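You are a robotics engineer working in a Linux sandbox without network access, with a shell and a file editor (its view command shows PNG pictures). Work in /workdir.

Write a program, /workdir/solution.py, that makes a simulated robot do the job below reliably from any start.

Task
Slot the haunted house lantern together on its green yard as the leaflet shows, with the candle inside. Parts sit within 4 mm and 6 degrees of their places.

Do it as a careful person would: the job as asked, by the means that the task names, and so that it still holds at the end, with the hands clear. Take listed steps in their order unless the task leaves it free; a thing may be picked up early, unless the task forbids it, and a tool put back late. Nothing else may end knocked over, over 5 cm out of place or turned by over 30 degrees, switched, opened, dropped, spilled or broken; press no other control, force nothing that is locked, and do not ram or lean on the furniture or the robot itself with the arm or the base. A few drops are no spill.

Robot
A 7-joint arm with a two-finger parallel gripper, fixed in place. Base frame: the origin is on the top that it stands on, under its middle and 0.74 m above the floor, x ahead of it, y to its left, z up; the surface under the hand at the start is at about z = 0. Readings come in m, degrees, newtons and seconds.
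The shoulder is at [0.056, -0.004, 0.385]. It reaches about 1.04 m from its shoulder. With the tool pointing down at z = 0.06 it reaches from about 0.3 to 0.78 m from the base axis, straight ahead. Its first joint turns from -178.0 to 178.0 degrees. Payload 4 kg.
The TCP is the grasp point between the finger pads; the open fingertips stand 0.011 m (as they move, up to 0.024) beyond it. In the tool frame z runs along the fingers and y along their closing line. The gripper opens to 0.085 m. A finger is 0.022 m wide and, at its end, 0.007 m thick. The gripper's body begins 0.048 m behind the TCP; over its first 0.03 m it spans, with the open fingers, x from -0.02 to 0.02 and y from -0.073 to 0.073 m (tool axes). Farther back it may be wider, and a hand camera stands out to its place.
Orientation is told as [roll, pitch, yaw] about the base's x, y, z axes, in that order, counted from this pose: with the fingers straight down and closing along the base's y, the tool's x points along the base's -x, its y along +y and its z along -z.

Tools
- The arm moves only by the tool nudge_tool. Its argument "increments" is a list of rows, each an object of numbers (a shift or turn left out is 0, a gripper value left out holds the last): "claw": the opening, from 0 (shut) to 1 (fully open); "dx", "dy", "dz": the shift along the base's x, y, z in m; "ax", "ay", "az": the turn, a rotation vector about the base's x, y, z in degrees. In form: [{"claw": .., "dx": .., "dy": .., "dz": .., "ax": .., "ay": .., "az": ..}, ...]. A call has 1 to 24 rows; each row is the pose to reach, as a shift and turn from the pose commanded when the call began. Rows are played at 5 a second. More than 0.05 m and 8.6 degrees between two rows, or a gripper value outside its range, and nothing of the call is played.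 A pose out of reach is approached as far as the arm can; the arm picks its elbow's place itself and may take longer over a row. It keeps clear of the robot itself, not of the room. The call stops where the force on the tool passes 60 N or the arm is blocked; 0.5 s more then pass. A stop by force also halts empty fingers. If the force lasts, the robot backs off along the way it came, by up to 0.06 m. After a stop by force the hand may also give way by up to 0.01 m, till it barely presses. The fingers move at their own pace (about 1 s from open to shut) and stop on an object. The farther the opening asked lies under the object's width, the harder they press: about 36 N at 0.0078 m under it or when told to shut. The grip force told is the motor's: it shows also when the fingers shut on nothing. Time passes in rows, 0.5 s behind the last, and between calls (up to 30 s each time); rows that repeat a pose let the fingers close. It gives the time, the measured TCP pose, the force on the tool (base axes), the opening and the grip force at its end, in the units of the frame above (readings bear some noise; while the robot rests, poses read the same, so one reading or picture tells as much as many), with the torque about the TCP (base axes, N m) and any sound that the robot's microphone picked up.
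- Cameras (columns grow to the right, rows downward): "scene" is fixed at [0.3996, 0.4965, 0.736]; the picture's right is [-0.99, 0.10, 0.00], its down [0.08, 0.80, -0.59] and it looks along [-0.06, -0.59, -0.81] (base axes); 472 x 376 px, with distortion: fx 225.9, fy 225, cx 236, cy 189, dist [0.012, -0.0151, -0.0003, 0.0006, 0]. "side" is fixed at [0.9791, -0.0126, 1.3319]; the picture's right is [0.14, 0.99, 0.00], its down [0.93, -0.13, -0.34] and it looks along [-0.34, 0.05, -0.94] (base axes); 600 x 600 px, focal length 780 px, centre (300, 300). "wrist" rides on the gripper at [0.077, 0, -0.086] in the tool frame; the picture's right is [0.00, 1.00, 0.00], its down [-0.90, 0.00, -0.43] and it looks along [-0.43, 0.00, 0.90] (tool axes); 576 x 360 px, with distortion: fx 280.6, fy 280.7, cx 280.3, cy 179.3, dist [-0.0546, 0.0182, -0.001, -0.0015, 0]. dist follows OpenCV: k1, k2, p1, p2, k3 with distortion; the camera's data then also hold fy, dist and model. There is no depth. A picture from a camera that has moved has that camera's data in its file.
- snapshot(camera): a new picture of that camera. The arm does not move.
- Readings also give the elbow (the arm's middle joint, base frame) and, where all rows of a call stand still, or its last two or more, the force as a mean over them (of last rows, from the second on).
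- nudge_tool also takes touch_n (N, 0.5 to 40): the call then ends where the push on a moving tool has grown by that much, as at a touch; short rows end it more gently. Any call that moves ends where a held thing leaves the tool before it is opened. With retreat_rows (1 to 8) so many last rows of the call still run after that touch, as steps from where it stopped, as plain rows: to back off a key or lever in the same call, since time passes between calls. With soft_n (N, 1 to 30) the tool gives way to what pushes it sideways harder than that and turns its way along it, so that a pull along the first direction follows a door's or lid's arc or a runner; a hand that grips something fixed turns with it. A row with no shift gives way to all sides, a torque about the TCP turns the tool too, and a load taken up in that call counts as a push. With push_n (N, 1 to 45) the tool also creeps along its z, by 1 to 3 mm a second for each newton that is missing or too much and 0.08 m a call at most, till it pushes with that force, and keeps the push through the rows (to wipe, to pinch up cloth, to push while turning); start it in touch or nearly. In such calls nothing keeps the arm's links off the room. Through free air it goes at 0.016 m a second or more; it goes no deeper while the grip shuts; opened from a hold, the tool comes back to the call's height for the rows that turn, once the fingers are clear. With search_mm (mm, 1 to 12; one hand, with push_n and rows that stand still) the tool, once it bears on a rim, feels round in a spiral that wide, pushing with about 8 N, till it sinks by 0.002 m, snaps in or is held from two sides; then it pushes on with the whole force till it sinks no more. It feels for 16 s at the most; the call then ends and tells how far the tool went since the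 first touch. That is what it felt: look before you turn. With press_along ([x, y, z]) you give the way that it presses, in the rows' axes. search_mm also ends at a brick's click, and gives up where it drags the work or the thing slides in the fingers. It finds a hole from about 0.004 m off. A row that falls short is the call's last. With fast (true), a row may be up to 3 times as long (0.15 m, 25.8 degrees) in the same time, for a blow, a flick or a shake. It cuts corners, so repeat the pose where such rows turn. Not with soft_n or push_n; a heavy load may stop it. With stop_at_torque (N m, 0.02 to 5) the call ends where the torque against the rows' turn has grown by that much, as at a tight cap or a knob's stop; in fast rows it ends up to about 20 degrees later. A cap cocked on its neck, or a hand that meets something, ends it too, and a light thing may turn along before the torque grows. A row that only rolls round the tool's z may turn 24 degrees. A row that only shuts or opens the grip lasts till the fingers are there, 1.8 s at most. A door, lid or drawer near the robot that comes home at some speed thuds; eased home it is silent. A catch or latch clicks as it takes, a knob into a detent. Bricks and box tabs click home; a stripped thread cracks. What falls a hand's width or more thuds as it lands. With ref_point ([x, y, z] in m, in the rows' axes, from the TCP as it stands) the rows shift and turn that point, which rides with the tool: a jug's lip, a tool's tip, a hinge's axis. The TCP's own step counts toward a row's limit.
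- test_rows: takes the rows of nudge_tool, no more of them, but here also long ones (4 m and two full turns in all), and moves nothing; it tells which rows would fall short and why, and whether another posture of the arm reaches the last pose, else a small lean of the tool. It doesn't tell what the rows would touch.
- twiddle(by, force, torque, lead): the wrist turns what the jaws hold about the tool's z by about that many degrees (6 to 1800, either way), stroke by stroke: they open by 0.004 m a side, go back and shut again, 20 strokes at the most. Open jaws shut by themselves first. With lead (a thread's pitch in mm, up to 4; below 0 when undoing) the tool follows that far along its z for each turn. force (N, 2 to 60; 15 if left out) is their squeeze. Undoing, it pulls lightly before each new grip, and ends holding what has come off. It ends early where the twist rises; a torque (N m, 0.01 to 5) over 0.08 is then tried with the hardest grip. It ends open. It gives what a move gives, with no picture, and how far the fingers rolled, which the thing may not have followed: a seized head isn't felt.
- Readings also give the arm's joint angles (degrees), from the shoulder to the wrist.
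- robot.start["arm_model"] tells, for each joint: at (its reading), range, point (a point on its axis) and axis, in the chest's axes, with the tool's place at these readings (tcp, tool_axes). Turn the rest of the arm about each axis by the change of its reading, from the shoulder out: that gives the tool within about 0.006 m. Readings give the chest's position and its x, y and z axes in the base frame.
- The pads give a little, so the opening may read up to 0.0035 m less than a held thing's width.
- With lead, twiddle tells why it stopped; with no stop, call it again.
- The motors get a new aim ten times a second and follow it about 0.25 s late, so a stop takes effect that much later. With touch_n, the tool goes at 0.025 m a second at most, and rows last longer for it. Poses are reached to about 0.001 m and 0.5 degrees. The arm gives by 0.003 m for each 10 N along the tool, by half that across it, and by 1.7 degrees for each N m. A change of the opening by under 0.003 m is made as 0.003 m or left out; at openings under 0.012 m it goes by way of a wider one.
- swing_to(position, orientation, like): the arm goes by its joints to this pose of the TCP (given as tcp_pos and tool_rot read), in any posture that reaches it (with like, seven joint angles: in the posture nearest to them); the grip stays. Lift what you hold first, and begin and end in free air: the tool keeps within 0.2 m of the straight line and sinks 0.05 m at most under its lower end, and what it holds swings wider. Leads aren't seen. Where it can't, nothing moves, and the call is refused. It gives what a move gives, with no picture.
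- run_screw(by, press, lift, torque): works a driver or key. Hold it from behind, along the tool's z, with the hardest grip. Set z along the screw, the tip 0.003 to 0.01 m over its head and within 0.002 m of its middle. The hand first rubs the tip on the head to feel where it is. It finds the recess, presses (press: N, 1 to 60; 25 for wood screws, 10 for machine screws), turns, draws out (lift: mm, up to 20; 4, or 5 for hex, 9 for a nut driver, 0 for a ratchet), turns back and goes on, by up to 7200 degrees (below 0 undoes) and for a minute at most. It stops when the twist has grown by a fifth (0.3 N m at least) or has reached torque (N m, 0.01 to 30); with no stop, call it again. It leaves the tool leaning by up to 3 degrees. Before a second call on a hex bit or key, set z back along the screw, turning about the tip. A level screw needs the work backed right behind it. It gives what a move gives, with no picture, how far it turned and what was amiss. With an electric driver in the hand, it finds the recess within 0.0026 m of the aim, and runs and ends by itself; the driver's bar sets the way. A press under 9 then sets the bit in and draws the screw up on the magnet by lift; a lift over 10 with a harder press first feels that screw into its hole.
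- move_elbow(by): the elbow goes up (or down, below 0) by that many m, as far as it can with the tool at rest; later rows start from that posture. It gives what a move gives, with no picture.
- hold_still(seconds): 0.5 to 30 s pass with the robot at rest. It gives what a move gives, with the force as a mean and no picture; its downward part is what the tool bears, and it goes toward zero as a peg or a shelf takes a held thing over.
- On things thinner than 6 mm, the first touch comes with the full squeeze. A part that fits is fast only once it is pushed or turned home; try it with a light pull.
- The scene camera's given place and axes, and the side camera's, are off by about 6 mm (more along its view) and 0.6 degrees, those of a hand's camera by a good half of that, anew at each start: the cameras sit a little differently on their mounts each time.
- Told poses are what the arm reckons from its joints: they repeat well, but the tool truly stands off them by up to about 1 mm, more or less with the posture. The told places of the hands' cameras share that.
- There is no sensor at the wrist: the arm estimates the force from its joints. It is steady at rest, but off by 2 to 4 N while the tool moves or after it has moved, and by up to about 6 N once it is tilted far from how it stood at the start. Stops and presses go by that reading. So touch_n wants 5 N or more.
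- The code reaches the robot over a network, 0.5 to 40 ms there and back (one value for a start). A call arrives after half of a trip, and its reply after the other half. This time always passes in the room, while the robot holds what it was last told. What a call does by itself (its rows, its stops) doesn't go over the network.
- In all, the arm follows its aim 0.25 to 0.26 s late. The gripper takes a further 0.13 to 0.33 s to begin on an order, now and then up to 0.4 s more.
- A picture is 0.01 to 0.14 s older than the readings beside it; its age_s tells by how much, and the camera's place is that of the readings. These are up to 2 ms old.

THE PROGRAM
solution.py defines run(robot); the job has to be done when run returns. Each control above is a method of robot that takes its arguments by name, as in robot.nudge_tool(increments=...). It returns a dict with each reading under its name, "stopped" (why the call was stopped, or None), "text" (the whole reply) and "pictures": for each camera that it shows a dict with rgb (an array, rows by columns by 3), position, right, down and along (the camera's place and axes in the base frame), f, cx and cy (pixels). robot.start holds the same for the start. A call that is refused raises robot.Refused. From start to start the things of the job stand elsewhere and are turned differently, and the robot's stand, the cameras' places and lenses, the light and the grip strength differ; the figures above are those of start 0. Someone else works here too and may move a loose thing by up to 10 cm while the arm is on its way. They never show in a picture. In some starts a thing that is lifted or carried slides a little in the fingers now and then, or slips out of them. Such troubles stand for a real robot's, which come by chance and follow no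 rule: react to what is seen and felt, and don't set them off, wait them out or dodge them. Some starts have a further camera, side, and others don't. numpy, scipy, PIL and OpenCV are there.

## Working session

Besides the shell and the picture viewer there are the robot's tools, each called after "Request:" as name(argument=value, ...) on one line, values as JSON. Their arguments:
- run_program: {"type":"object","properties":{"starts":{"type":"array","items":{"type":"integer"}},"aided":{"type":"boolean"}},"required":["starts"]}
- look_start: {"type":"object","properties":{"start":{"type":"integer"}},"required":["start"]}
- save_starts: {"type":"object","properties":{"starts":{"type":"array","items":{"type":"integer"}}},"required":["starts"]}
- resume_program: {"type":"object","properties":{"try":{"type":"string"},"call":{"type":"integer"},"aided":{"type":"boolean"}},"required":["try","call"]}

Start 0 reads:
clock: 0.0
tcp_pos: [0.5228, -0.0195, 0.3494]
tool_rot: [0.1, 0.0, 0.0]
contact_force: [0.0, 0.0, 0.0]
wrist_torque: [0.0, 0.0, 0.0]
gripper_width: 0.0852
gripper_force: 0.0
joint angles: [-41.2, 41.9, -71.8, 85.5, 39.9, 81.3, 147.9]
elbow: [0.262, -0.1899, 0.702]
chest position: [0.0002, -0.0002, 0.3847]
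chest axes: [[1.0, 0.0, 0.0], [0.0, 1.0, 0.0], [0.0, 0.0, 1.0]]
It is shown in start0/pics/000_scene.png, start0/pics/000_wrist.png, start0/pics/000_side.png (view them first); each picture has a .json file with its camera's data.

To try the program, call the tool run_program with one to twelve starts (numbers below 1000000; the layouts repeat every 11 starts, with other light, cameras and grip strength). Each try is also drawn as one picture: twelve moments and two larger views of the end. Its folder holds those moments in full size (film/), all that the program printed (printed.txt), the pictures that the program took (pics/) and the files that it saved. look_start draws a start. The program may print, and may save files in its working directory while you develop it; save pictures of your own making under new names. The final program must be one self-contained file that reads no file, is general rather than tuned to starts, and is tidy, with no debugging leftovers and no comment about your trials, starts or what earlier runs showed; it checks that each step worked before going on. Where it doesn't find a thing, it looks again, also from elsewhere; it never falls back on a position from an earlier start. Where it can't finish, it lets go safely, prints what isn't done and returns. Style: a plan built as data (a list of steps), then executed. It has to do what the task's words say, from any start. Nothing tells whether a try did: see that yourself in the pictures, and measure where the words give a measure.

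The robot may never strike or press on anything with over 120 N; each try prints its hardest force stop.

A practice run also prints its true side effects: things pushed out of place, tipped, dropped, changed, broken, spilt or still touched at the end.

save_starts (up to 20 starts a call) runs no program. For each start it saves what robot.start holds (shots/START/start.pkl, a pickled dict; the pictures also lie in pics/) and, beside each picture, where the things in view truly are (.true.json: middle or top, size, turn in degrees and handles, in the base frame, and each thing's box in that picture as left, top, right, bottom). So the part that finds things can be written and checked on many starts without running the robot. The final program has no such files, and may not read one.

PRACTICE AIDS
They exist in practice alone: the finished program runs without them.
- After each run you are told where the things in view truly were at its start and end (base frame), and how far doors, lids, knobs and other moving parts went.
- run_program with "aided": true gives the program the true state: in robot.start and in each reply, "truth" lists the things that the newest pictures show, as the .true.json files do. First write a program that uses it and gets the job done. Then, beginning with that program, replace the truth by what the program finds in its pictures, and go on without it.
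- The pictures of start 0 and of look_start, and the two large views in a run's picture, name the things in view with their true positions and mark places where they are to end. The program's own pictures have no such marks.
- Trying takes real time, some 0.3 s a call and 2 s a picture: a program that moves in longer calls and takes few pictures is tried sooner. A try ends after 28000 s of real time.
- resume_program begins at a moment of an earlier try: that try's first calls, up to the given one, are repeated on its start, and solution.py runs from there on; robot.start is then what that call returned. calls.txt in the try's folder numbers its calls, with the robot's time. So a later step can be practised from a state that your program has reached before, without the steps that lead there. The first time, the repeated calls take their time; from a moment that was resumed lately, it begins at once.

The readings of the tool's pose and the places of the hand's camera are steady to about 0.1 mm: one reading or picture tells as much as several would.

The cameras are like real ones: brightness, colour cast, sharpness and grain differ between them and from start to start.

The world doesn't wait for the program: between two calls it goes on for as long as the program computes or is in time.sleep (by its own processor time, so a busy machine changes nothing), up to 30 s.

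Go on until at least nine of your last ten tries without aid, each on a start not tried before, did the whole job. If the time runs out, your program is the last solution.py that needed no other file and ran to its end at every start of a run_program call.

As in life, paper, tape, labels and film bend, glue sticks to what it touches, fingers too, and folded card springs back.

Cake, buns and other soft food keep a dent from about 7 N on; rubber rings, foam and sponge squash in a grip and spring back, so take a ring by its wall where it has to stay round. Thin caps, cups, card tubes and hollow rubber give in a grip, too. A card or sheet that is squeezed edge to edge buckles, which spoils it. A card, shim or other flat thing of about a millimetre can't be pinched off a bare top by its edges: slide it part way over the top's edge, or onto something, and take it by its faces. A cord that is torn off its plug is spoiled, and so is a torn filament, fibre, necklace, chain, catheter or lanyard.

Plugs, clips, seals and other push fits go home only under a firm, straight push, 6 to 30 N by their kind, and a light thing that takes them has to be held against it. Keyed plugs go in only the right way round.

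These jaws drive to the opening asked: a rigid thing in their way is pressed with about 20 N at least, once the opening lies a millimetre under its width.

```bash
cd /workdir; ls -laR . | head -50; cat start0/pics/*.json; nproc; free -g; python3 -c "import cv2, numpy, scipy; print(cv2.__version__, numpy.__version__, scipy.__version__)"
```

```text
.:
total 16
drwxr-xr-x  4 agent agent 4096 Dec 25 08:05 .
drwxr-xr-x 22 root  root  4096 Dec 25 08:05 ..
drwxr-xr-x  2 agent agent 4096 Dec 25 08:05 pics
drwxr-xr-x  3 agent agent 4096 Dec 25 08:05 start0

./pics:
total 8
drwxr-xr-x 2 agent agent 4096 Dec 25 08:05 .
drwxr-xr-x 4 agent agent 4096 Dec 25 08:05 ..

./start0:
total 12
drwxr-xr-x 3 agent agent 4096 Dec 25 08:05 .
drwxr-xr-x 4 agent agent 4096 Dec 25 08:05 ..
drwxr-xr-x 2 agent agent 4096 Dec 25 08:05 pics

./start0/pics:
total 1060
drwxr-xr-x 2 agent agent   4096 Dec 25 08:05 .
drwxr-xr-x 3 agent agent   4096 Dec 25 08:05 ..
-rw-r--r-- 1 agent agent    270 Jan  1  1970 000_scene.json
-rw-r--r-- 1 agent agent 297223 Jan  1  1970 000_scene.png
-rw-r--r-- 1 agent agent    198 Jan  1  1970 000_side.json
-rw-r--r-- 1 agent agent 489454 Jan  1  1970 000_side.png
-rw-r--r-- 1 agent agent    272 Jan  1  1970 000_wrist.json
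-rw-r--r-- 1 agent agent 273741 Jan  1  1970 000_wrist.png
{"position": [0.3996, 0.4965, 0.736], "right": [-0.995, 0.1003, 0.0], "down": [0.081, 0.8033, -0.59], "along": [-0.0592, -0.587, -0.8074], "f": 225.9, "cx": 236.0, "cy": 189.0, "fy": 225.0, "dist": [0.012, -0.0151, -0.0003, 0.0006, 0], "model": "radial", "age_s": 0.049}{"position": [0.9791, -0.0126, 1.3319], "right": [0.1419, 0.9899, 0.0], "down": [0.9303, -0.1333, -0.3417], "along": [-0.3382, 0.0485, -0.9398], "f": 780.1, "cx": 300.0, "cy": 300.0, "age_s": 0.037}{"position": [0.4456, -0.0206, 0.4348], "right": [-0.0, 1.0, 0.002], "down": [0.9022, -0.0008, 0.4313], "along": [0.4313, 0.0019, -0.9022], "f": 280.6, "cx": 280.3, "cy": 179.3, "fy": 280.7, "dist": [-0.0546, 0.0182, -0.001, -0.0015, 0], "model": "radial", "age_s": 0.016}2
               total        used        free      shared  buff/cache   available
Mem:               3           0           3           0           0           3
Swap:              0           0           0
4.12.0 2.3.5 1.16.1
```

View /workdir/start0/pics/000_scene.png

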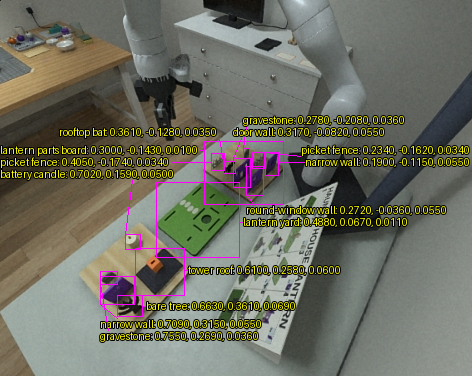

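View /workdir/start0/pics/000_wrist.png

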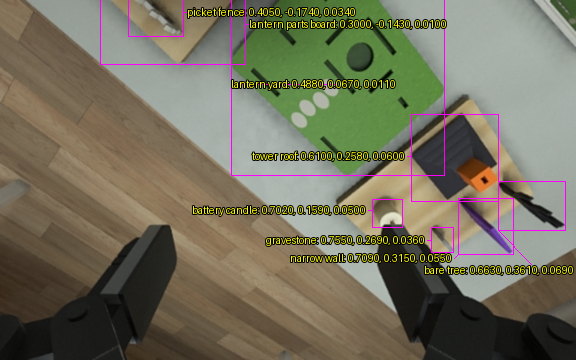

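View /workdir/start0/pics/000_side.png

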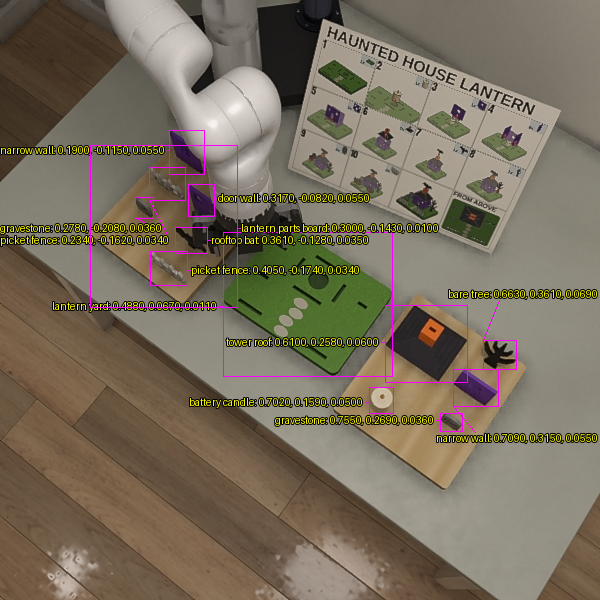

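Request:
save_starts(starts=[0,1,2,3,4,5,6,7,8,9,10,11,12,13,14,15,16,17,18,19])

```text
shots/0: start.pkl, pics/000_scene.true.json, pics/000_wrist.true.json, pics/000_side.true.json
shots/1: start.pkl, pics/000_scene.true.json, pics/000_wrist.true.json, pics/000_side.true.json
shots/2: start.pkl, pics/000_scene.true.json, pics/000_wrist.true.json, pics/000_side.true.json
shots/3: start.pkl, pics/000_scene.true.json, pics/000_wrist.true.json, pics/000_side.true.json
shots/4: start.pkl, pics/000_scene.true.json, pics/000_wrist.true.json, pics/000_side.true.json
shots/5: start.pkl, pics/000_scene.true.json, pics/000_wrist.true.json, pics/000_side.true.json
shots/6: start.pkl, pics/000_scene.true.json, pics/000_wrist.true.json, pics/000_side.true.json
shots/7: start.pkl, pics/000_scene.true.json, pics/000_wrist.true.json, pics/000_side.true.json
shots/8: start.pkl, pics/000_scene.true.json, pics/000_wrist.true.json, pics/000_side.true.json
shots/9: start.pkl, pics/000_scene.true.json, pics/000_wrist.true.json, pics/000_side.true.json
shots/10: start.pkl, pics/000_scene.true.json, pics/000_wrist.true.json, pics/000_side.true.json
shots/11: start.pkl, pics/000_scene.true.json, pics/000_wrist.true.json, pics/000_side.true.json
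shots/12: start.pkl, pics/000_scene.true.json, pics/000_wrist.true.json, pics/000_side.true.json
shots/13: start.pkl, pics/000_scene.true.json, pics/000_wrist.true.json, pics/000_side.true.json
shots/14: start.pkl, pics/000_scene.true.json, pics/000_wrist.true.json, pics/000_side.true.json
shots/15: start.pkl, pics/000_scene.true.json, pics/000_wrist.true.json, pics/000_side.true.json
shots/16: start.pkl, pics/000_scene.true.json, pics/000_wrist.true.json, pics/000_side.true.json
shots/17: start.pkl, pics/000_scene.true.json, pics/000_wrist.true.json, pics/000_side.true.json
shots/18: start.pkl, pics/000_scene.true.json, pics/000_wrist.true.json, pics/000_side.true.json
shots/19: start.pkl, pics/000_scene.true.json, pics/000_wrist.true.json, pics/000_side.true.json
```

```bash
cd /workdir; ls -R shots/0; cat shots/0/pics/000_side.true.json; echo; python3 -c "
import pickle
s=pickle.load(open('shots/0/start.pkl','rb'))
for k,v in s.items():
    if k=='pictures':
        for c,p in v.items(): print(c,{a:(b if a!='rgb' else b.shape) for a,b in p.items()})
    else: print(k,':',v)
"
```

```text
shots/0:
pics
start.pkl

shots/0/pics:
000_scene.json
000_scene.png
000_scene.true.json
000_side.json
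000_side.png
000_side.true.json
000_wrist.json
000_wrist.png
000_wrist.true.json
{"time_s": 0.0, "things": [{"name": "lantern yard", "centre": [0.488, 0.067, 0.011], "size": [0.25, 0.19, 0.022], "yaw": 46.0, "tilt": 0, "foot_top_z": [0.0, 0.022], "box": [223, 232, 392, 376]}, {"name": "round-window wall", "centre": [0.272, -0.036, 0.055], "size": [0.096, 0.006, 0.1], "yaw": 44.0, "tilt": 0, "foot_top_z": [0.005, 0.105]}, {"name": "narrow wall", "centre": [0.19, -0.115, 0.055], "size": [0.064, 0.006, 0.1], "yaw": 44.0, "tilt": 0, "foot_top_z": [0.005, 0.105], "box": [169, 130, 204, 174]}, {"name": "narrow wall", "centre": [0.709, 0.315, 0.055], "size": [0.064, 0.006, 0.1], "yaw": 45.0, "tilt": 0, "foot_top_z": [0.005, 0.105], "box": [453, 369, 498, 406]}, {"name": "door wall", "centre": [0.317, -0.082, 0.055], "size": [0.096, 0.006, 0.1], "yaw": 44.0, "tilt": 0, "foot_top_z": [0.005, 0.105], "box": [188, 184, 214, 216]}, {"name": "rooftop bat", "centre": [0.361, -0.128, 0.035], "size": [0.072, 0.006, 0.06], "yaw": 44.0, "tilt": 0, "foot_top_z": [0.005, 0.065], "box": [175, 227, 207, 253]}, {"name": "bare tree", "centre": [0.663, 0.361, 0.069], "size": [0.058, 0.006, 0.129], "yaw": 45.0, "tilt": 0, "foot_top_z": [0.005, 0.134], "box": [483, 340, 516, 369]}, {"name": "gravestone", "centre": [0.755, 0.269, 0.036], "size": [0.034, 0.006, 0.061], "yaw": 45.0, "tilt": 0, "foot_top_z": [0.005, 0.066], "box": [440, 413, 462, 431]}, {"name": "gravestone", "centre": [0.278, -0.208, 0.036], "size": [0.034, 0.006, 0.061], "yaw": 44.0, "tilt": 0, "foot_top_z": [0.005, 0.066], "box": [135, 197, 153, 218]}, {"name": "picket fence", "centre": [0.234, -0.162, 0.034], "size": [0.078, 0.006, 0.058], "yaw": 44.0, "tilt": 0, "foot_top_z": [0.005, 0.063], "box": [149, 167, 185, 200]}, {"name":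 "picket fence", "centre": [0.405, -0.174, 0.034], "size": [0.078, 0.006, 0.058], "yaw": 44.0, "tilt": 0, "foot_top_z": [0.005, 0.063], "box": [150, 251, 187, 285]}, {"name": "battery candle", "centre": [0.702, 0.159, 0.05], "size": [0.036, 0.036, 0.06], "yaw": 45.0, "tilt": 0, "foot_top_z": [0.02, 0.08], "box": [369, 387, 393, 413]}, {"name": "tower roof", "centre": [0.61, 0.258, 0.06], "size": [0.112, 0.094, 0.08], "yaw": 45.0, "tilt": 0, "foot_top_z": [0.02, 0.1], "box": [385, 305, 467, 382]}, {"name": "lantern parts board", "centre": [0.3, -0.143, 0.01], "size": [0.229, 0.259, 0.02], "yaw": 44.0, "tilt": 0, "foot_top_z": [0.0, 0.02], "box": [90, 145, 237, 307]}]}
stopped : None
text : clock: 0.0
tcp_pos: [0.5228, -0.0195, 0.3494]
tool_rot: [0.1, 0.0, 0.0]
contact_force: [0.0, 0.0, 0.0]
wrist_torque: [0.0, 0.0, 0.0]
gripper_width: 0.0852
gripper_force: 0.0
joint angles: [-41.2, 41.9, -71.8, 85.5, 39.9, 81.3, 147.9]
elbow: [0.262, -0.1899, 0.702]
chest position: [0.0002, -0.0002, 0.3847]
chest axes: [[1.0, 0.0, 0.0], [0.0, 1.0, 0.0], [0.0, 0.0, 1.0]]
clock : 0.0
tcp_pos : [0.5228, -0.0195, 0.3494]
tool_rot : [0.1, 0.0, 0.0]
contact_force : [0.0, 0.0, 0.0]
wrist_torque : [0.0, 0.0, 0.0]
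gripper_width : 0.0852
gripper_force : 0.0
joint angles : [-41.2, 41.9, -71.8, 85.5, 39.9, 81.3, 147.9]
elbow : [0.262, -0.1899, 0.702]
chest position : [0.0002, -0.0002, 0.3847]
chest axes : [[1.0, 0.0, 0.0], [0.0, 1.0, 0.0], [0.0, 0.0, 1.0]]
scene {'position': array([0.3996, 0.4965, 0.736 ]), 'right': array([-0.995 ,  0.1003,  0.    ]), 'down': array([ 0.081 ,  0.8033, -0.59  ]), 'along': array([-0.0592, -0.587 , -0.8074]), 'f': 225.9, 'cx': 236.0, 'cy': 189.0, 'fy': 225.0, 'dist': array([ 0.012 , -0.0151, -0.0003,  0.0006,  0.    ]), 'model': 'radial', 'age_s': 0.049, 'rgb': (376, 472, 3)}
wrist {'position': array([ 0.4456, -0.0206,  0.4348]), 'right': array([-0.   ,  1.   ,  0.002]), 'down': array([ 9.022e-01, -8.000e-04,  4.313e-01]), 'along': array([ 0.4313,  0.0019, -0.9022]), 'f': 280.6, 'cx': 280.3, 'cy': 179.3, 'fy': 280.7, 'dist': array([-0.0546,  0.0182, -0.001 , -0.0015,  0.    ]), 'model': 'radial', 'age_s': 0.016, 'rgb': (360, 576, 3)}
side {'position': array([ 0.9791, -0.0126,  1.3319]), 'right': array([0.1419, 0.9899, 0.    ]), 'down': array([ 0.9303, -0.1333, -0.3417]), 'along': array([-0.3382,  0.0485, -0.9398]), 'f': 780.1, 'cx': 300.0, 'cy': 300.0, 'age_s': 0.037, 'rgb': (600, 600, 3)}
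arm_model : {'at': [-41.24, 41.95, -71.83, 85.53, 39.94, 81.32, 147.9], 'range': [[-175.0, 175.0], [-126.0, 126.0], [-175.0, 175.0], [2.0, 145.0], [-175.0, 175.0], [-117.0, 117.0], [-175.0, 175.0]], 'point': [[0.06, 0.0, -0.1283], [0.0565, -0.004, 0.0], [0.158, -0.1015, 0.1565], [0.2617, -0.1898, 0.317], [0.4341, -0.0758, 0.2899], [0.5228, -0.02, 0.274], [0.5228, -0.0197, 0.1065]], 'axis': [[0.0, 0.0, 1.0], [0.6593, 0.7519, 0.0], [-0.5026, 0.4407, -0.7437], [-0.3258, 0.7003, 0.6351], [-0.8375, -0.5255, 0.1498], [-0.5314, 0.8471, 0.0005], [-0.0007, -0.001, 1.0]], 'slides': [False, False, False, False, False, False, False], 'tcp': [0.5229, -0.0195, -0.0355], 'tool_axes': [[-1.0, -0.0001, -0.0007], [-0.0001, 1.0, 0.001], [0.0007, 0.001, -1.0]]}
```

```bash
cd /workdir; mkdir -p v; python3 -c "
from PIL import Image
im=Image.open('shots/0/pics/000_side.png'); 
im.crop((280,10,570,260)).resize((1450,1250),Image.LANCZOS).save('v/leaf.png')
im.crop((80,110,540,500)).resize((1380,1170),Image.LANCZOS).save('v/side0.png')
"
```

```text
(no output)
```

View /workdir/v/leaf.png

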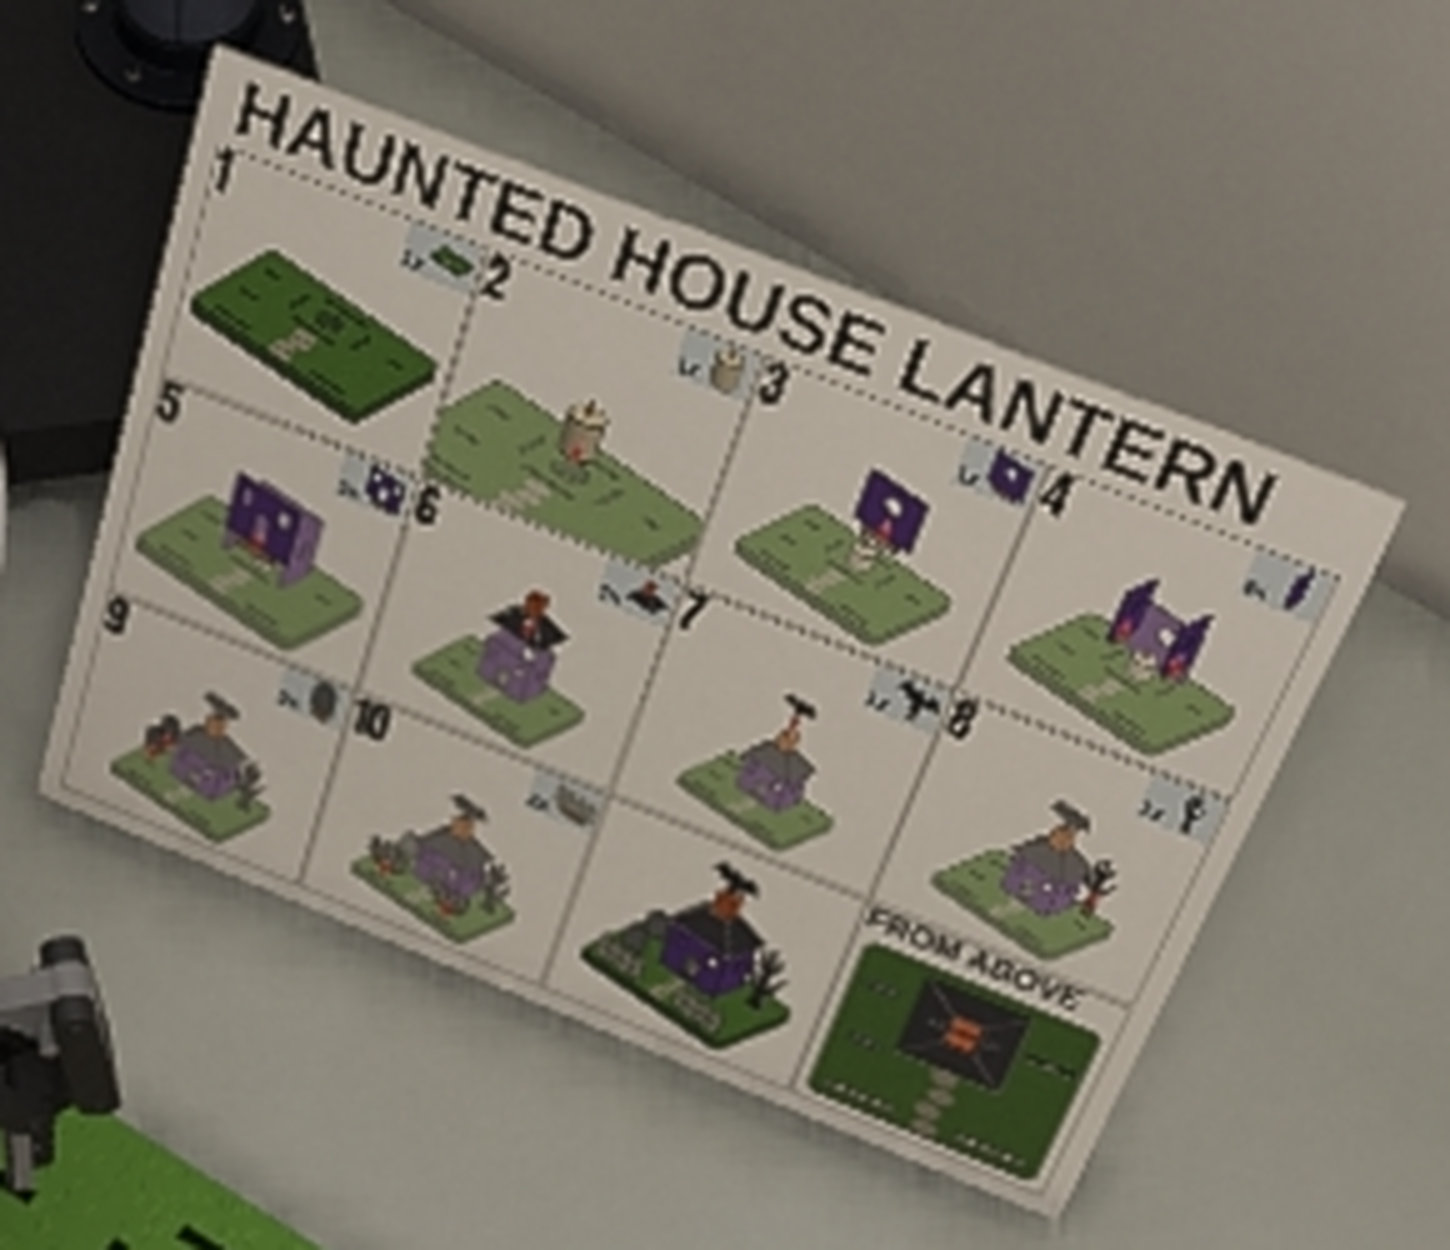

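View /workdir/v/side0.png

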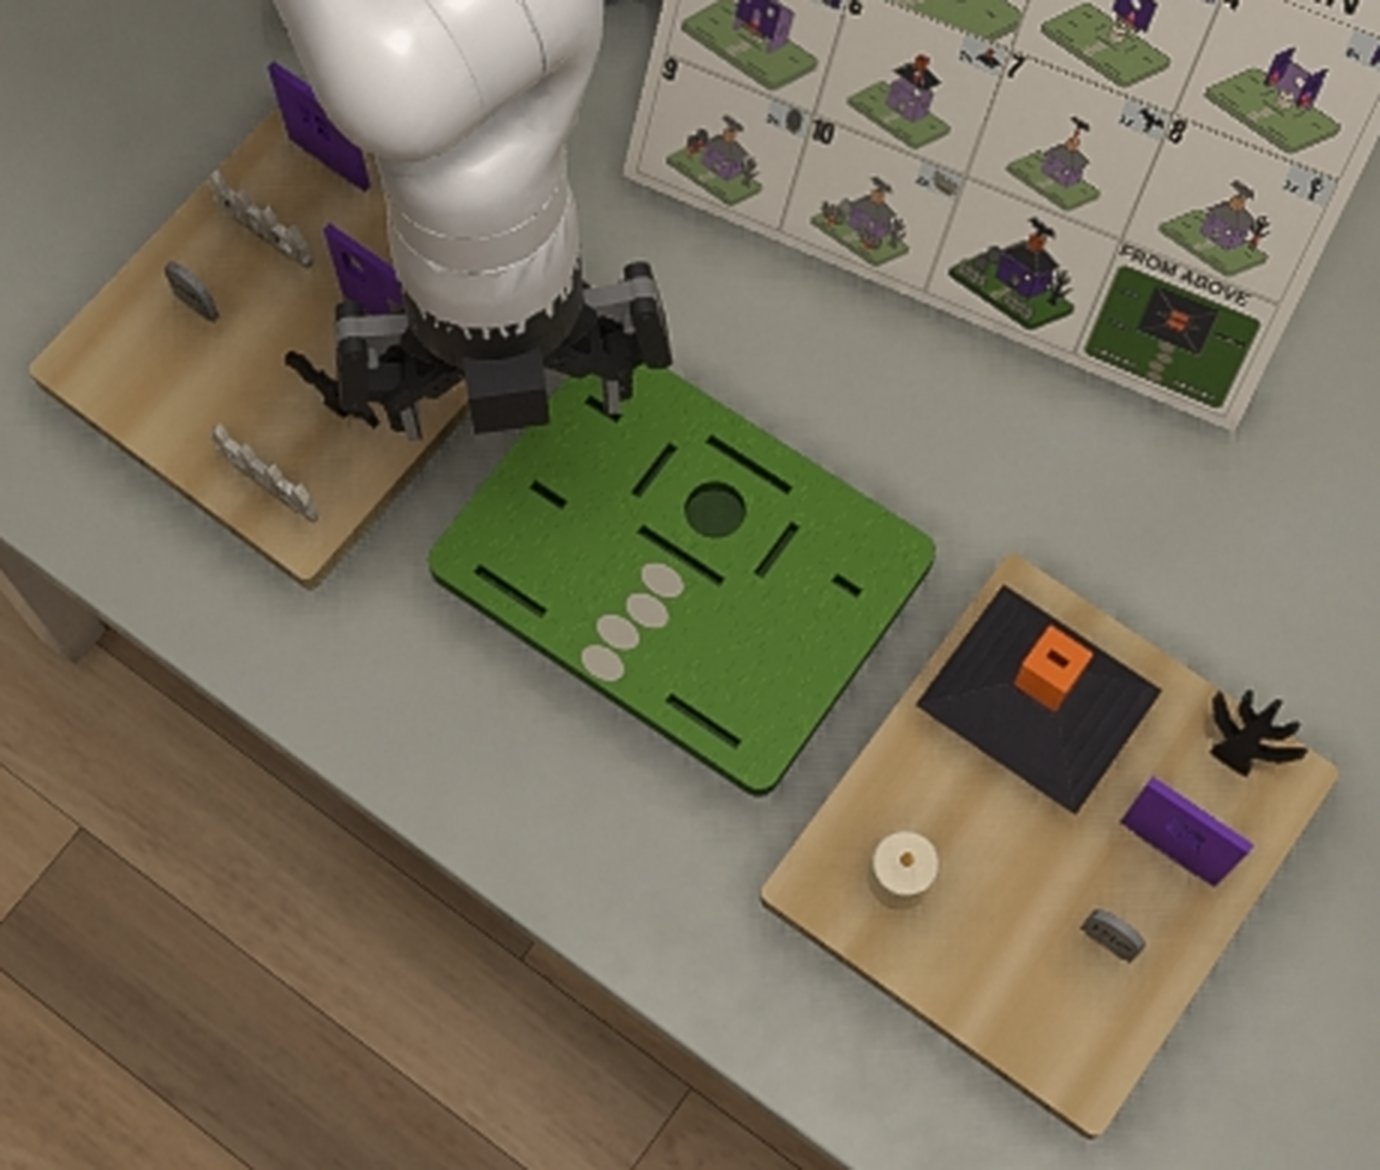

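```bash
cd /workdir; python3 -c "
import json,glob,pickle
for s in range(20):
    st=pickle.load(open(f'shots/{s}/start.pkl','rb'))
    print('== start',s,st['tcp_pos'],st['tool_rot'],st['joint angles'],list(st['pictures']), st['chest position'])
    if s>11: continue
    seen=[]
    for f in glob.glob(f'shots/{s}/pics/*.true.json'):
        for t in json.load(open(f))['things']:
            k=(t['name'],tuple(t['centre']))
            if k not in seen:
                seen.append(k); print('   ',t['name'],t['centre'],t['size'],t['yaw'],t['tilt'], {a:b for a,b in t.items() if a not in ('name','centre','size','yaw','tilt','box','foot_top_z')})
"
```

```text
== start 0 [0.5228, -0.0195, 0.3494] [0.1, 0.0, 0.0] [-41.2, 41.9, -71.8, 85.5, 39.9, 81.3, 147.9] ['scene', 'wrist', 'side'] [0.0002, -0.0002, 0.3847]
    lantern yard [0.488, 0.067, 0.011] [0.25, 0.19, 0.022] 46.0 0 {}
    round-window wall [0.272, -0.036, 0.055] [0.096, 0.006, 0.1] 44.0 0 {}
    narrow wall [0.19, -0.115, 0.055] [0.064, 0.006, 0.1] 44.0 0 {}
    narrow wall [0.709, 0.315, 0.055] [0.064, 0.006, 0.1] 45.0 0 {}
    door wall [0.317, -0.082, 0.055] [0.096, 0.006, 0.1] 44.0 0 {}
    rooftop bat [0.361, -0.128, 0.035] [0.072, 0.006, 0.06] 44.0 0 {}
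    bare tree [0.663, 0.361, 0.069] [0.058, 0.006, 0.129] 45.0 0 {}
    gravestone [0.755, 0.269, 0.036] [0.034, 0.006, 0.061] 45.0 0 {}
    gravestone [0.278, -0.208, 0.036] [0.034, 0.006, 0.061] 44.0 0 {}
    picket fence [0.234, -0.162, 0.034] [0.078, 0.006, 0.058] 44.0 0 {}
    picket fence [0.405, -0.174, 0.034] [0.078, 0.006, 0.058] 44.0 0 {}
    battery candle [0.702, 0.159, 0.05] [0.036, 0.036, 0.06] 45.0 0 {}
    tower roof [0.61, 0.258, 0.06] [0.112, 0.094, 0.08] 45.0 0 {}
    lantern parts board [0.3, -0.143, 0.01] [0.229, 0.259, 0.02] 44.0 0 {}
== start 1 [0.5136, 0.076, 0.3315] [0.0, -0.1, 0.0] [-26.5, 37.4, -61.2, 88.4, 33.6, 74.2, 141.1] ['scene', 'wrist', 'side'] [-0.0001, 0.0, 0.385]
    lantern yard [0.523, 0.014, 0.011] [0.25, 0.19, 0.022] 45.0 0 {}
    round-window wall [0.309, -0.076, 0.055] [0.096, 0.006, 0.1] 48.0 0 {}
    narrow wall [0.232, -0.162, 0.055] [0.064, 0.006, 0.1] 48.0 0 {}
    narrow wall [0.738, 0.268, 0.055] [0.064, 0.006, 0.1] 39.0 0 {}
    door wall [0.356, -0.119, 0.055] [0.096, 0.006, 0.1] 48.0 0 {}
    rooftop bat [0.404, -0.161, 0.035] [0.072, 0.006, 0.06] 48.0 0 {}
    bare tree [0.696, 0.319, 0.069] [0.058, 0.006, 0.129] 39.0 0 {}
    gravestone [0.779, 0.218, 0.036] [0.034, 0.006, 0.061] 39.0 0 {}
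    gravestone [0.327, -0.247, 0.036] [0.034, 0.006, 0.061] 48.0 0 {}
    picket fence [0.28, -0.204, 0.034] [0.078, 0.006, 0.058] 48.0 0 {}
    picket fence [0.452, -0.204, 0.034] [0.078, 0.006, 0.058] 48.0 0 {}
    battery candle [0.716, 0.114, 0.05] [0.036, 0.036, 0.06] 39.0 0 {}
    tower roof [0.634, 0.222, 0.06] [0.112, 0.094, 0.08] 39.0 0 {}
    lantern leaflet [0.289, 0.238, 0.133] [0.42, 0.193, 0.265] 35.0 0 {}
    lantern fittings board [0.711, 0.207, 0.01] [0.229, 0.259, 0.02] 39.0 0 {}
    lantern parts board [0.344, -0.181, 0.01] [0.229, 0.259, 0.02] 48.0 0 {}
== start 2 [0.1307, 0.4405, 0.297] [-0.1, 0.0, 0.0] [74.3, 25.2, -9.1, 95.7, 4.5, 59.5, 95.1] ['scene', 'wrist', 'side'] [-0.0001, 0.0001, 0.3848]
    lantern yard [0.41, 0.33, 0.011] [0.25, 0.19, 0.022] 90.0 0 {}
    round-window wall [0.334, 0.12, 0.055] [0.096, 0.006, 0.1] 89.0 0 {}
    narrow wall [0.331, 0.005, 0.055] [0.064, 0.006, 0.1] 89.0 0 {}
    narrow wall [0.383, 0.664, 0.055] [0.064, 0.006, 0.1] 83.0 0 {}
    door wall [0.398, 0.118, 0.055] [0.096, 0.006, 0.1] 89.0 0 {}
    rooftop bat [0.462, 0.117, 0.035] [0.072, 0.006, 0.06] 89.0 0 {}
    bare tree [0.318, 0.672, 0.069] [0.058, 0.006, 0.129] 83.0 0 {}
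    gravestone [0.448, 0.657, 0.036] [0.034, 0.006, 0.061] 83.0 0 {}
    gravestone [0.459, 0.002, 0.036] [0.034, 0.006, 0.061] 89.0 0 {}
    picket fence [0.395, 0.003, 0.034] [0.078, 0.006, 0.058] 89.0 0 {}
    picket fence [0.526, 0.116, 0.034] [0.078, 0.006, 0.058] 89.0 0 {}
    battery candle [0.474, 0.538, 0.05] [0.036, 0.036, 0.06] 83.0 0 {}
    tower roof [0.341, 0.558, 0.06] [0.112, 0.094, 0.08] 83.0 0 {}
    lantern leaflet [0.083, 0.383, 0.133] [0.42, 0.193, 0.265] 104.0 0 {}
    lantern fittings board [0.407, 0.602, 0.01] [0.229, 0.259, 0.02] 83.0 0 {}
== start 3 [0.539, 0.2639, 0.3023] [0.0, 0.0, 0.0] [17.7, 38.6, -20.4, 73.1, 13.3, 70.5, 141.6] ['scene', 'wrist', 'side'] [0.0, 0.0001, 0.3848]
    lantern yard [0.476, -0.033, 0.011] [0.25, 0.19, 0.022] 50.0 0 {}
    round-window wall [0.247, -0.106, 0.055] [0.096, 0.006, 0.1] 44.0 0 {}
    narrow wall [0.165, -0.186, 0.055] [0.064, 0.006, 0.1] 44.0 0 {}
    narrow wall [0.705, 0.237, 0.055] [0.064, 0.006, 0.1] 48.0 0 {}
    door wall [0.292, -0.152, 0.055] [0.096, 0.006, 0.1] 44.0 0 {}
    rooftop bat [0.337, -0.197, 0.035] [0.072, 0.006, 0.06] 44.0 0 {}
    bare tree [0.656, 0.281, 0.069] [0.058, 0.006, 0.129] 48.0 0 {}
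    gravestone [0.754, 0.194, 0.036] [0.034, 0.006, 0.061] 48.0 0 {}
    gravestone [0.254, -0.278, 0.036] [0.034, 0.006, 0.061] 44.0 0 {}
    picket fence [0.21, -0.232, 0.034] [0.078, 0.006, 0.058] 44.0 0 {}
    picket fence [0.381, -0.243, 0.034] [0.078, 0.006, 0.058] 44.0 0 {}
    battery candle [0.707, 0.082, 0.05] [0.036, 0.036, 0.06] 48.0 0 {}
    tower roof [0.609, 0.175, 0.06] [0.112, 0.094, 0.08] 48.0 0 {}
    lantern leaflet [0.276, 0.244, 0.133] [0.42, 0.193, 0.265] 36.0 0 {}
    lantern fittings board [0.688, 0.173, 0.01] [0.229, 0.259, 0.02] 48.0 0 {}
== start 4 [0.4828, 0.2503, 0.3305] [0.2, -0.2, -0.2] [13.1, 31.1, -28.2, 82.9, 15.1, 69.6, 136.7] ['scene', 'wrist', 'side'] [0.0, -0.0001, 0.3849]
    lantern yard [0.362, 0.313, 0.011] [0.25, 0.19, 0.022] 86.0 0 {}
    round-window wall [0.296, 0.1, 0.055] [0.096, 0.006, 0.1] 91.0 0 {}
    narrow wall [0.299, -0.015, 0.055] [0.064, 0.006, 0.1] 91.0 0 {}
    narrow wall [0.383, 0.666, 0.055] [0.064, 0.006, 0.1] 91.0 0 {}
    door wall [0.36, 0.101, 0.055] [0.096, 0.006, 0.1] 91.0 0 {}
    rooftop bat [0.424, 0.102, 0.035] [0.072, 0.006, 0.06] 91.0 0 {}
    bare tree [0.317, 0.665, 0.069] [0.058, 0.006, 0.129] 91.0 0 {}
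    gravestone [0.448, 0.666, 0.036] [0.034, 0.006, 0.061] 91.0 0 {}
    gravestone [0.427, -0.013, 0.036] [0.034, 0.006, 0.061] 91.0 0 {}
    picket fence [0.363, -0.014, 0.034] [0.078, 0.006, 0.058] 91.0 0 {}
    picket fence [0.488, 0.104, 0.034] [0.078, 0.006, 0.058] 91.0 0 {}
    battery candle [0.49, 0.552, 0.05] [0.036, 0.036, 0.06] 91.0 0 {}
    tower roof [0.355, 0.555, 0.06] [0.112, 0.094, 0.08] 91.0 0 {}
    lantern parts board [0.394, 0.047, 0.01] [0.229, 0.259, 0.02] 91.0 0 {}
== start 5 [0.4305, 0.2046, 0.3221] [0.1, 0.0, 0.0] [4.8, 24.0, -33.7, 96.9, 14.6, 63.4, 137.2] ['scene', 'wrist', 'side'] [0.0001, 0.0, 0.3851]
    lantern yard [0.523, 0.014, 0.011] [0.25, 0.19, 0.022] 45.0 0 {}
    round-window wall [0.315, -0.085, 0.055] [0.096, 0.006, 0.1] 43.0 0 {}
    narrow wall [0.231, -0.163, 0.055] [0.064, 0.006, 0.1] 43.0 0 {}
    narrow wall [0.733, 0.268, 0.055] [0.064, 0.006, 0.1] 50.0 0 {}
    door wall [0.359, -0.132, 0.055] [0.096, 0.006, 0.1] 43.0 0 {}
    rooftop bat [0.402, -0.179, 0.035] [0.072, 0.006, 0.06] 43.0 0 {}
    bare tree [0.683, 0.311, 0.069] [0.058, 0.006, 0.129] 50.0 0 {}
    gravestone [0.783, 0.227, 0.036] [0.034, 0.006, 0.061] 50.0 0 {}
    gravestone [0.318, -0.257, 0.036] [0.034, 0.006, 0.061] 43.0 0 {}
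    picket fence [0.275, -0.21, 0.034] [0.078, 0.006, 0.058] 43.0 0 {}
    picket fence [0.446, -0.226, 0.034] [0.078, 0.006, 0.058] 43.0 0 {}
    battery candle [0.741, 0.113, 0.05] [0.036, 0.036, 0.06] 50.0 0 {}
    tower roof [0.64, 0.203, 0.06] [0.112, 0.094, 0.08] 50.0 0 {}
    lantern leaflet [0.277, 0.22, 0.133] [0.42, 0.193, 0.265] 39.0 0 {}
    lantern fittings board [0.719, 0.203, 0.01] [0.229, 0.259, 0.02] 50.0 0 {}
== start 6 [0.5409, 0.0529, 0.3127] [0.0, -0.1, 0.0] [-26.4, 40.5, -57.9, 85.6, 35.1, 73.3, 144.6] ['scene', 'wrist', 'side'] [-0.0, -0.0, 0.385]
    lantern yard [0.526, 0.034, 0.011] [0.25, 0.19, 0.022] 51.0 0 {}
    round-window wall [0.302, -0.056, 0.055] [0.096, 0.006, 0.1] 46.0 0 {}
    narrow wall [0.222, -0.139, 0.055] [0.064, 0.006, 0.1] 46.0 0 {}
    narrow wall [0.745, 0.279, 0.055] [0.064, 0.006, 0.1] 45.0 0 {}
    door wall [0.348, -0.1, 0.055] [0.096, 0.006, 0.1] 46.0 0 {}
    rooftop bat [0.394, -0.144, 0.035] [0.072, 0.006, 0.06] 46.0 0 {}
    bare tree [0.698, 0.326, 0.069] [0.058, 0.006, 0.129] 45.0 0 {}
    gravestone [0.79, 0.233, 0.036] [0.034, 0.006, 0.061] 45.0 0 {}
    gravestone [0.315, -0.227, 0.036] [0.034, 0.006, 0.061] 46.0 0 {}
    picket fence [0.268, -0.183, 0.034] [0.078, 0.006, 0.058] 46.0 0 {}
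    picket fence [0.44, -0.188, 0.034] [0.078, 0.006, 0.058] 46.0 0 {}
    battery candle [0.737, 0.124, 0.05] [0.036, 0.036, 0.06] 45.0 0 {}
    tower roof [0.646, 0.223, 0.06] [0.112, 0.094, 0.08] 45.0 0 {}
    lantern leaflet [0.278, 0.234, 0.133] [0.42, 0.193, 0.265] 43.0 0 {}
    lantern fittings board [0.724, 0.216, 0.01] [0.229, 0.259, 0.02] 45.0 0 {}
    lantern parts board [0.334, -0.162, 0.01] [0.229, 0.259, 0.02] 46.0 0 {}
== start 7 [0.4793, 0.2556, 0.3392] [0.0, 0.0, 0.0] [14.3, 30.6, -27.7, 81.7, 14.5, 71.2, 136.7] ['scene', 'wrist', 'side'] [-0.0, -0.0, 0.3848]
    lantern yard [0.494, 0.014, 0.011] [0.25, 0.19, 0.022] 49.0 0 {}
    round-window wall [0.297, -0.091, 0.055] [0.096, 0.006, 0.1] 46.0 0 {}
    narrow wall [0.217, -0.174, 0.055] [0.064, 0.006, 0.1] 46.0 0 {}
    narrow wall [0.742, 0.276, 0.055] [0.064, 0.006, 0.1] 48.0 0 {}
    door wall [0.343, -0.136, 0.055] [0.096, 0.006, 0.1] 46.0 0 {}
    rooftop bat [0.389, -0.18, 0.035] [0.072, 0.006, 0.06] 46.0 0 {}
    bare tree [0.693, 0.321, 0.069] [0.058, 0.006, 0.129] 48.0 0 {}
    gravestone [0.791, 0.233, 0.036] [0.034, 0.006, 0.061] 48.0 0 {}
    gravestone [0.309, -0.263, 0.036] [0.034, 0.006, 0.061] 46.0 0 {}
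    picket fence [0.263, -0.219, 0.034] [0.078, 0.006, 0.058] 46.0 0 {}
    picket fence [0.435, -0.225, 0.034] [0.078, 0.006, 0.058] 46.0 0 {}
    battery candle [0.743, 0.121, 0.05] [0.036, 0.036, 0.06] 48.0 0 {}
    tower roof [0.646, 0.215, 0.06] [0.112, 0.094, 0.08] 48.0 0 {}
    lantern leaflet [0.284, 0.226, 0.133] [0.42, 0.193, 0.265] 33.0 0 {}
    lantern fittings board [0.725, 0.212, 0.01] [0.229, 0.259, 0.02] 48.0 0 {}
== start 8 [0.5434, -0.0178, 0.2826] [0.0, 0.0, 0.0] [-33.6, 41.6, -54.7, 88.5, 35.6, 68.6, 152.5] ['scene', 'wrist', 'side'] [-0.0001, -0.0002, 0.3849]
    lantern yard [0.513, 0.036, 0.011] [0.25, 0.19, 0.022] 56.0 0 {}
    round-window wall [0.298, -0.075, 0.055] [0.096, 0.006, 0.1] 41.0 0 {}
    narrow wall [0.211, -0.15, 0.055] [0.064, 0.006, 0.1] 41.0 0 {}
    narrow wall [0.745, 0.279, 0.055] [0.064, 0.006, 0.1] 45.0 0 {}
    door wall [0.34, -0.123, 0.055] [0.096, 0.006, 0.1] 41.0 0 {}
    rooftop bat [0.382, -0.171, 0.035] [0.072, 0.006, 0.06] 41.0 0 {}
    bare tree [0.698, 0.326, 0.069] [0.058, 0.006, 0.129] 45.0 0 {}
    gravestone [0.79, 0.233, 0.036] [0.034, 0.006, 0.061] 45.0 0 {}
    gravestone [0.296, -0.247, 0.036] [0.034, 0.006, 0.061] 41.0 0 {}
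    picket fence [0.254, -0.198, 0.034] [0.078, 0.006, 0.058] 41.0 0 {}
    picket fence [0.424, -0.219, 0.034] [0.078, 0.006, 0.058] 41.0 0 {}
    battery candle [0.737, 0.124, 0.05] [0.036, 0.036, 0.06] 45.0 0 {}
    tower roof [0.646, 0.223, 0.06] [0.112, 0.094, 0.08] 45.0 0 {}
    lantern parts board [0.321, -0.183, 0.01] [0.229, 0.259, 0.02] 41.0 0 {}
    lantern fittings board [0.724, 0.216, 0.01] [0.229, 0.259, 0.02] 45.0 0 {}
    lantern leaflet [0.322, 0.285, 0.133] [0.42, 0.193, 0.265] 58.0 0 {}
== start 9 [0.5755, 0.1093, 0.2604] [0.0, -0.1, 0.0] [-15.4, 47.5, -52.3, 80.9, 38.3, 70.1, 139.2] ['scene', 'wrist', 'side'] [0.0, 0.0001, 0.3848]
    lantern yard [0.527, 0.037, 0.011] [0.25, 0.19, 0.022] 44.0 0 {}
    round-window wall [0.302, -0.079, 0.055] [0.096, 0.006, 0.1] 48.0 0 {}
    narrow wall [0.226, -0.165, 0.055] [0.064, 0.006, 0.1] 48.0 0 {}
    narrow wall [0.745, 0.279, 0.055] [0.064, 0.006, 0.1] 45.0 0 {}
    door wall [0.35, -0.122, 0.055] [0.096, 0.006, 0.1] 48.0 0 {}
    rooftop bat [0.398, -0.164, 0.035] [0.072, 0.006, 0.06] 48.0 0 {}
    bare tree [0.698, 0.326, 0.069] [0.058, 0.006, 0.129] 45.0 0 {}
    gravestone [0.79, 0.233, 0.036] [0.034, 0.006, 0.061] 45.0 0 {}
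    gravestone [0.322, -0.25, 0.036] [0.034, 0.006, 0.061] 48.0 0 {}
    picket fence [0.274, -0.208, 0.034] [0.078, 0.006, 0.058] 48.0 0 {}
    picket fence [0.446, -0.207, 0.034] [0.078, 0.006, 0.058] 48.0 0 {}
    battery candle [0.737, 0.124, 0.05] [0.036, 0.036, 0.06] 45.0 0 {}
    tower roof [0.646, 0.223, 0.06] [0.112, 0.094, 0.08] 45.0 0 {}
    lantern fittings board [0.724, 0.216, 0.01] [0.229, 0.259, 0.02] 45.0 0 {}
    lantern leaflet [0.285, 0.23, 0.133] [0.42, 0.193, 0.265] 54.0 0 {}
== start 10 [0.4989, -0.1656, 0.3033] [0.0, -0.1, 0.1] [5.7, 30.6, 41.1, 92.0, -21.6, 65.5, -139.4] ['scene', 'wrist', 'side'] [-0.0, 0.0, 0.385]
    lantern yard [0.441, 0.019, 0.011] [0.25, 0.19, 0.022] 44.0 0 {}
    round-window wall [0.261, -0.126, 0.055] [0.096, 0.006, 0.1] 49.0 0 {}
    narrow wall [0.185, -0.212, 0.055] [0.064, 0.006, 0.1] 49.0 0 {}
    narrow wall [0.716, 0.252, 0.055] [0.064, 0.006, 0.1] 57.0 0 {}
    door wall [0.309, -0.168, 0.055] [0.096, 0.006, 0.1] 49.0 0 {}
    rooftop bat [0.357, -0.21, 0.035] [0.072, 0.006, 0.06] 49.0 0 {}
    bare tree [0.661, 0.288, 0.069] [0.058, 0.006, 0.129] 57.0 0 {}
    gravestone [0.771, 0.217, 0.036] [0.034, 0.006, 0.061] 57.0 0 {}
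    gravestone [0.281, -0.297, 0.036] [0.034, 0.006, 0.061] 49.0 0 {}
    picket fence [0.233, -0.254, 0.034] [0.078, 0.006, 0.058] 49.0 0 {}
    picket fence [0.405, -0.252, 0.034] [0.078, 0.006, 0.058] 49.0 0 {}
    battery candle [0.742, 0.098, 0.05] [0.036, 0.036, 0.06] 57.0 0 {}
    tower roof [0.631, 0.176, 0.06] [0.112, 0.094, 0.08] 57.0 0 {}
    lantern parts board [0.298, -0.23, 0.01] [0.229, 0.259, 0.02] 49.0 0 {}
== start 11 [0.5262, -0.1359, 0.2934] [0.0, 0.0, 0.0] [10.5, 34.1, 43.6, 89.6, -24.9, 66.4, -141.8] ['scene', 'wrist', 'side'] [0.0002, -0.0, 0.3849]
    lantern yard [0.488, 0.067, 0.011] [0.25, 0.19, 0.022] 46.0 0 {}
    round-window wall [0.273, -0.036, 0.055] [0.096, 0.006, 0.1] 44.0 0 {}
    narrow wall [0.19, -0.115, 0.055] [0.064, 0.006, 0.1] 44.0 0 {}
    narrow wall [0.709, 0.315, 0.055] [0.064, 0.006, 0.1] 45.0 0 {}
    door wall [0.317, -0.082, 0.055] [0.096, 0.006, 0.1] 44.0 0 {}
    rooftop bat [0.361, -0.128, 0.035] [0.072, 0.006, 0.06] 44.0 0 {}
    bare tree [0.662, 0.361, 0.069] [0.058, 0.006, 0.129] 45.0 0 {}
    gravestone [0.755, 0.269, 0.036] [0.034, 0.006, 0.061] 45.0 0 {}
    gravestone [0.278, -0.208, 0.036] [0.034, 0.006, 0.061] 44.0 0 {}
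    picket fence [0.234, -0.162, 0.034] [0.078, 0.006, 0.058] 44.0 0 {}
    picket fence [0.405, -0.174, 0.034] [0.078, 0.006, 0.058] 44.0 0 {}
    battery candle [0.702, 0.159, 0.05] [0.036, 0.036, 0.06] 45.0 0 {}
    tower roof [0.61, 0.258, 0.06] [0.112, 0.094, 0.08] 45.0 0 {}
    lantern parts board [0.3, -0.143, 0.01] [0.229, 0.259, 0.02] 44.0 0 {}
== start 12 [0.5305, -0.1579, 0.253] [0.0, 0.0, 0.0] [5.7, 37.7, 40.1, 90.6, -26.7, 61.5, -138.6] ['scene', 'wrist', 'side'] [-0.0, -0.0001, 0.385]
== start 13 [0.4634, 0.2842, 0.3448] [0.0, 0.0, 0.0] [23.0, 29.3, -19.5, 80.8, 10.0, 71.5, 136.7] ['scene', 'wrist', 'side'] [-0.0001, -0.0001, 0.3848]
== start 14 [0.5423, 0.0432, 0.2764] [0.1, -0.2, 0.0] [-29.0, 45.3, -61.5, 89.1, 41.4, 70.6, 140.6] ['scene', 'wrist', 'side'] [0.0, 0.0001, 0.3847]
== start 15 [0.2993, 0.385, 0.3266] [0.0, 0.0, 0.0] [52.9, 24.0, -7.4, 91.4, 3.3, 64.8, 119.0] ['scene', 'wrist', 'side'] [-0.0001, -0.0, 0.3848]
== start 16 [0.5884, -0.0108, 0.2828] [0.0, -0.1, 0.0] [25.5, 41.7, 48.9, 81.3, -32.0, 71.3, -153.7] ['scene', 'wrist', 'side'] [0.0001, -0.0001, 0.3848]
== start 17 [0.449, 0.0983, 0.3526] [0.0, 0.0, 0.1] [-17.8, 21.2, -43.5, 97.1, 15.6, 67.9, 150.4] ['scene', 'wrist', 'side'] [-0.0, 0.0001, 0.3848]
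== start 18 [0.5188, -0.3031, 0.2854] [0.0, 0.0, 0.0] [-18.6, 39.6, 27.5, 75.3, -18.4, 69.5, -132.8] ['scene', 'wrist', 'side'] [0.0001, 0.0, 0.3849]
== start 19 [0.5372, 0.0803, 0.3265] [-0.1, 0.0, 0.0] [-22.7, 39.2, -57.3, 84.0, 33.5, 75.0, 142.6] ['scene', 'wrist', 'side'] [0.0001, 0.0, 0.3847]
```

```bash
cd /workdir; python3 -c "
from PIL import Image
import os
for cam,n,sz in (('side',4,(480,480)),('scene',4,(472,376)),('wrist',3,(576,360))):
    ims=[Image.open(f'shots/{s}/pics/000_{cam}.png').resize(sz) for s in range(12) if os.path.exists(f'shots/{s}/pics/000_{cam}.png')]
    W=Image.new('RGB',(sz[0]*n,sz[1]*((len(ims)+n-1)//n)))
    for i,im in enumerate(ims): W.paste(im,((i%n)*sz[0],(i//n)*sz[1]))
    W.save(f'v/all_{cam}.png')
"
```

```text
(no output)
```

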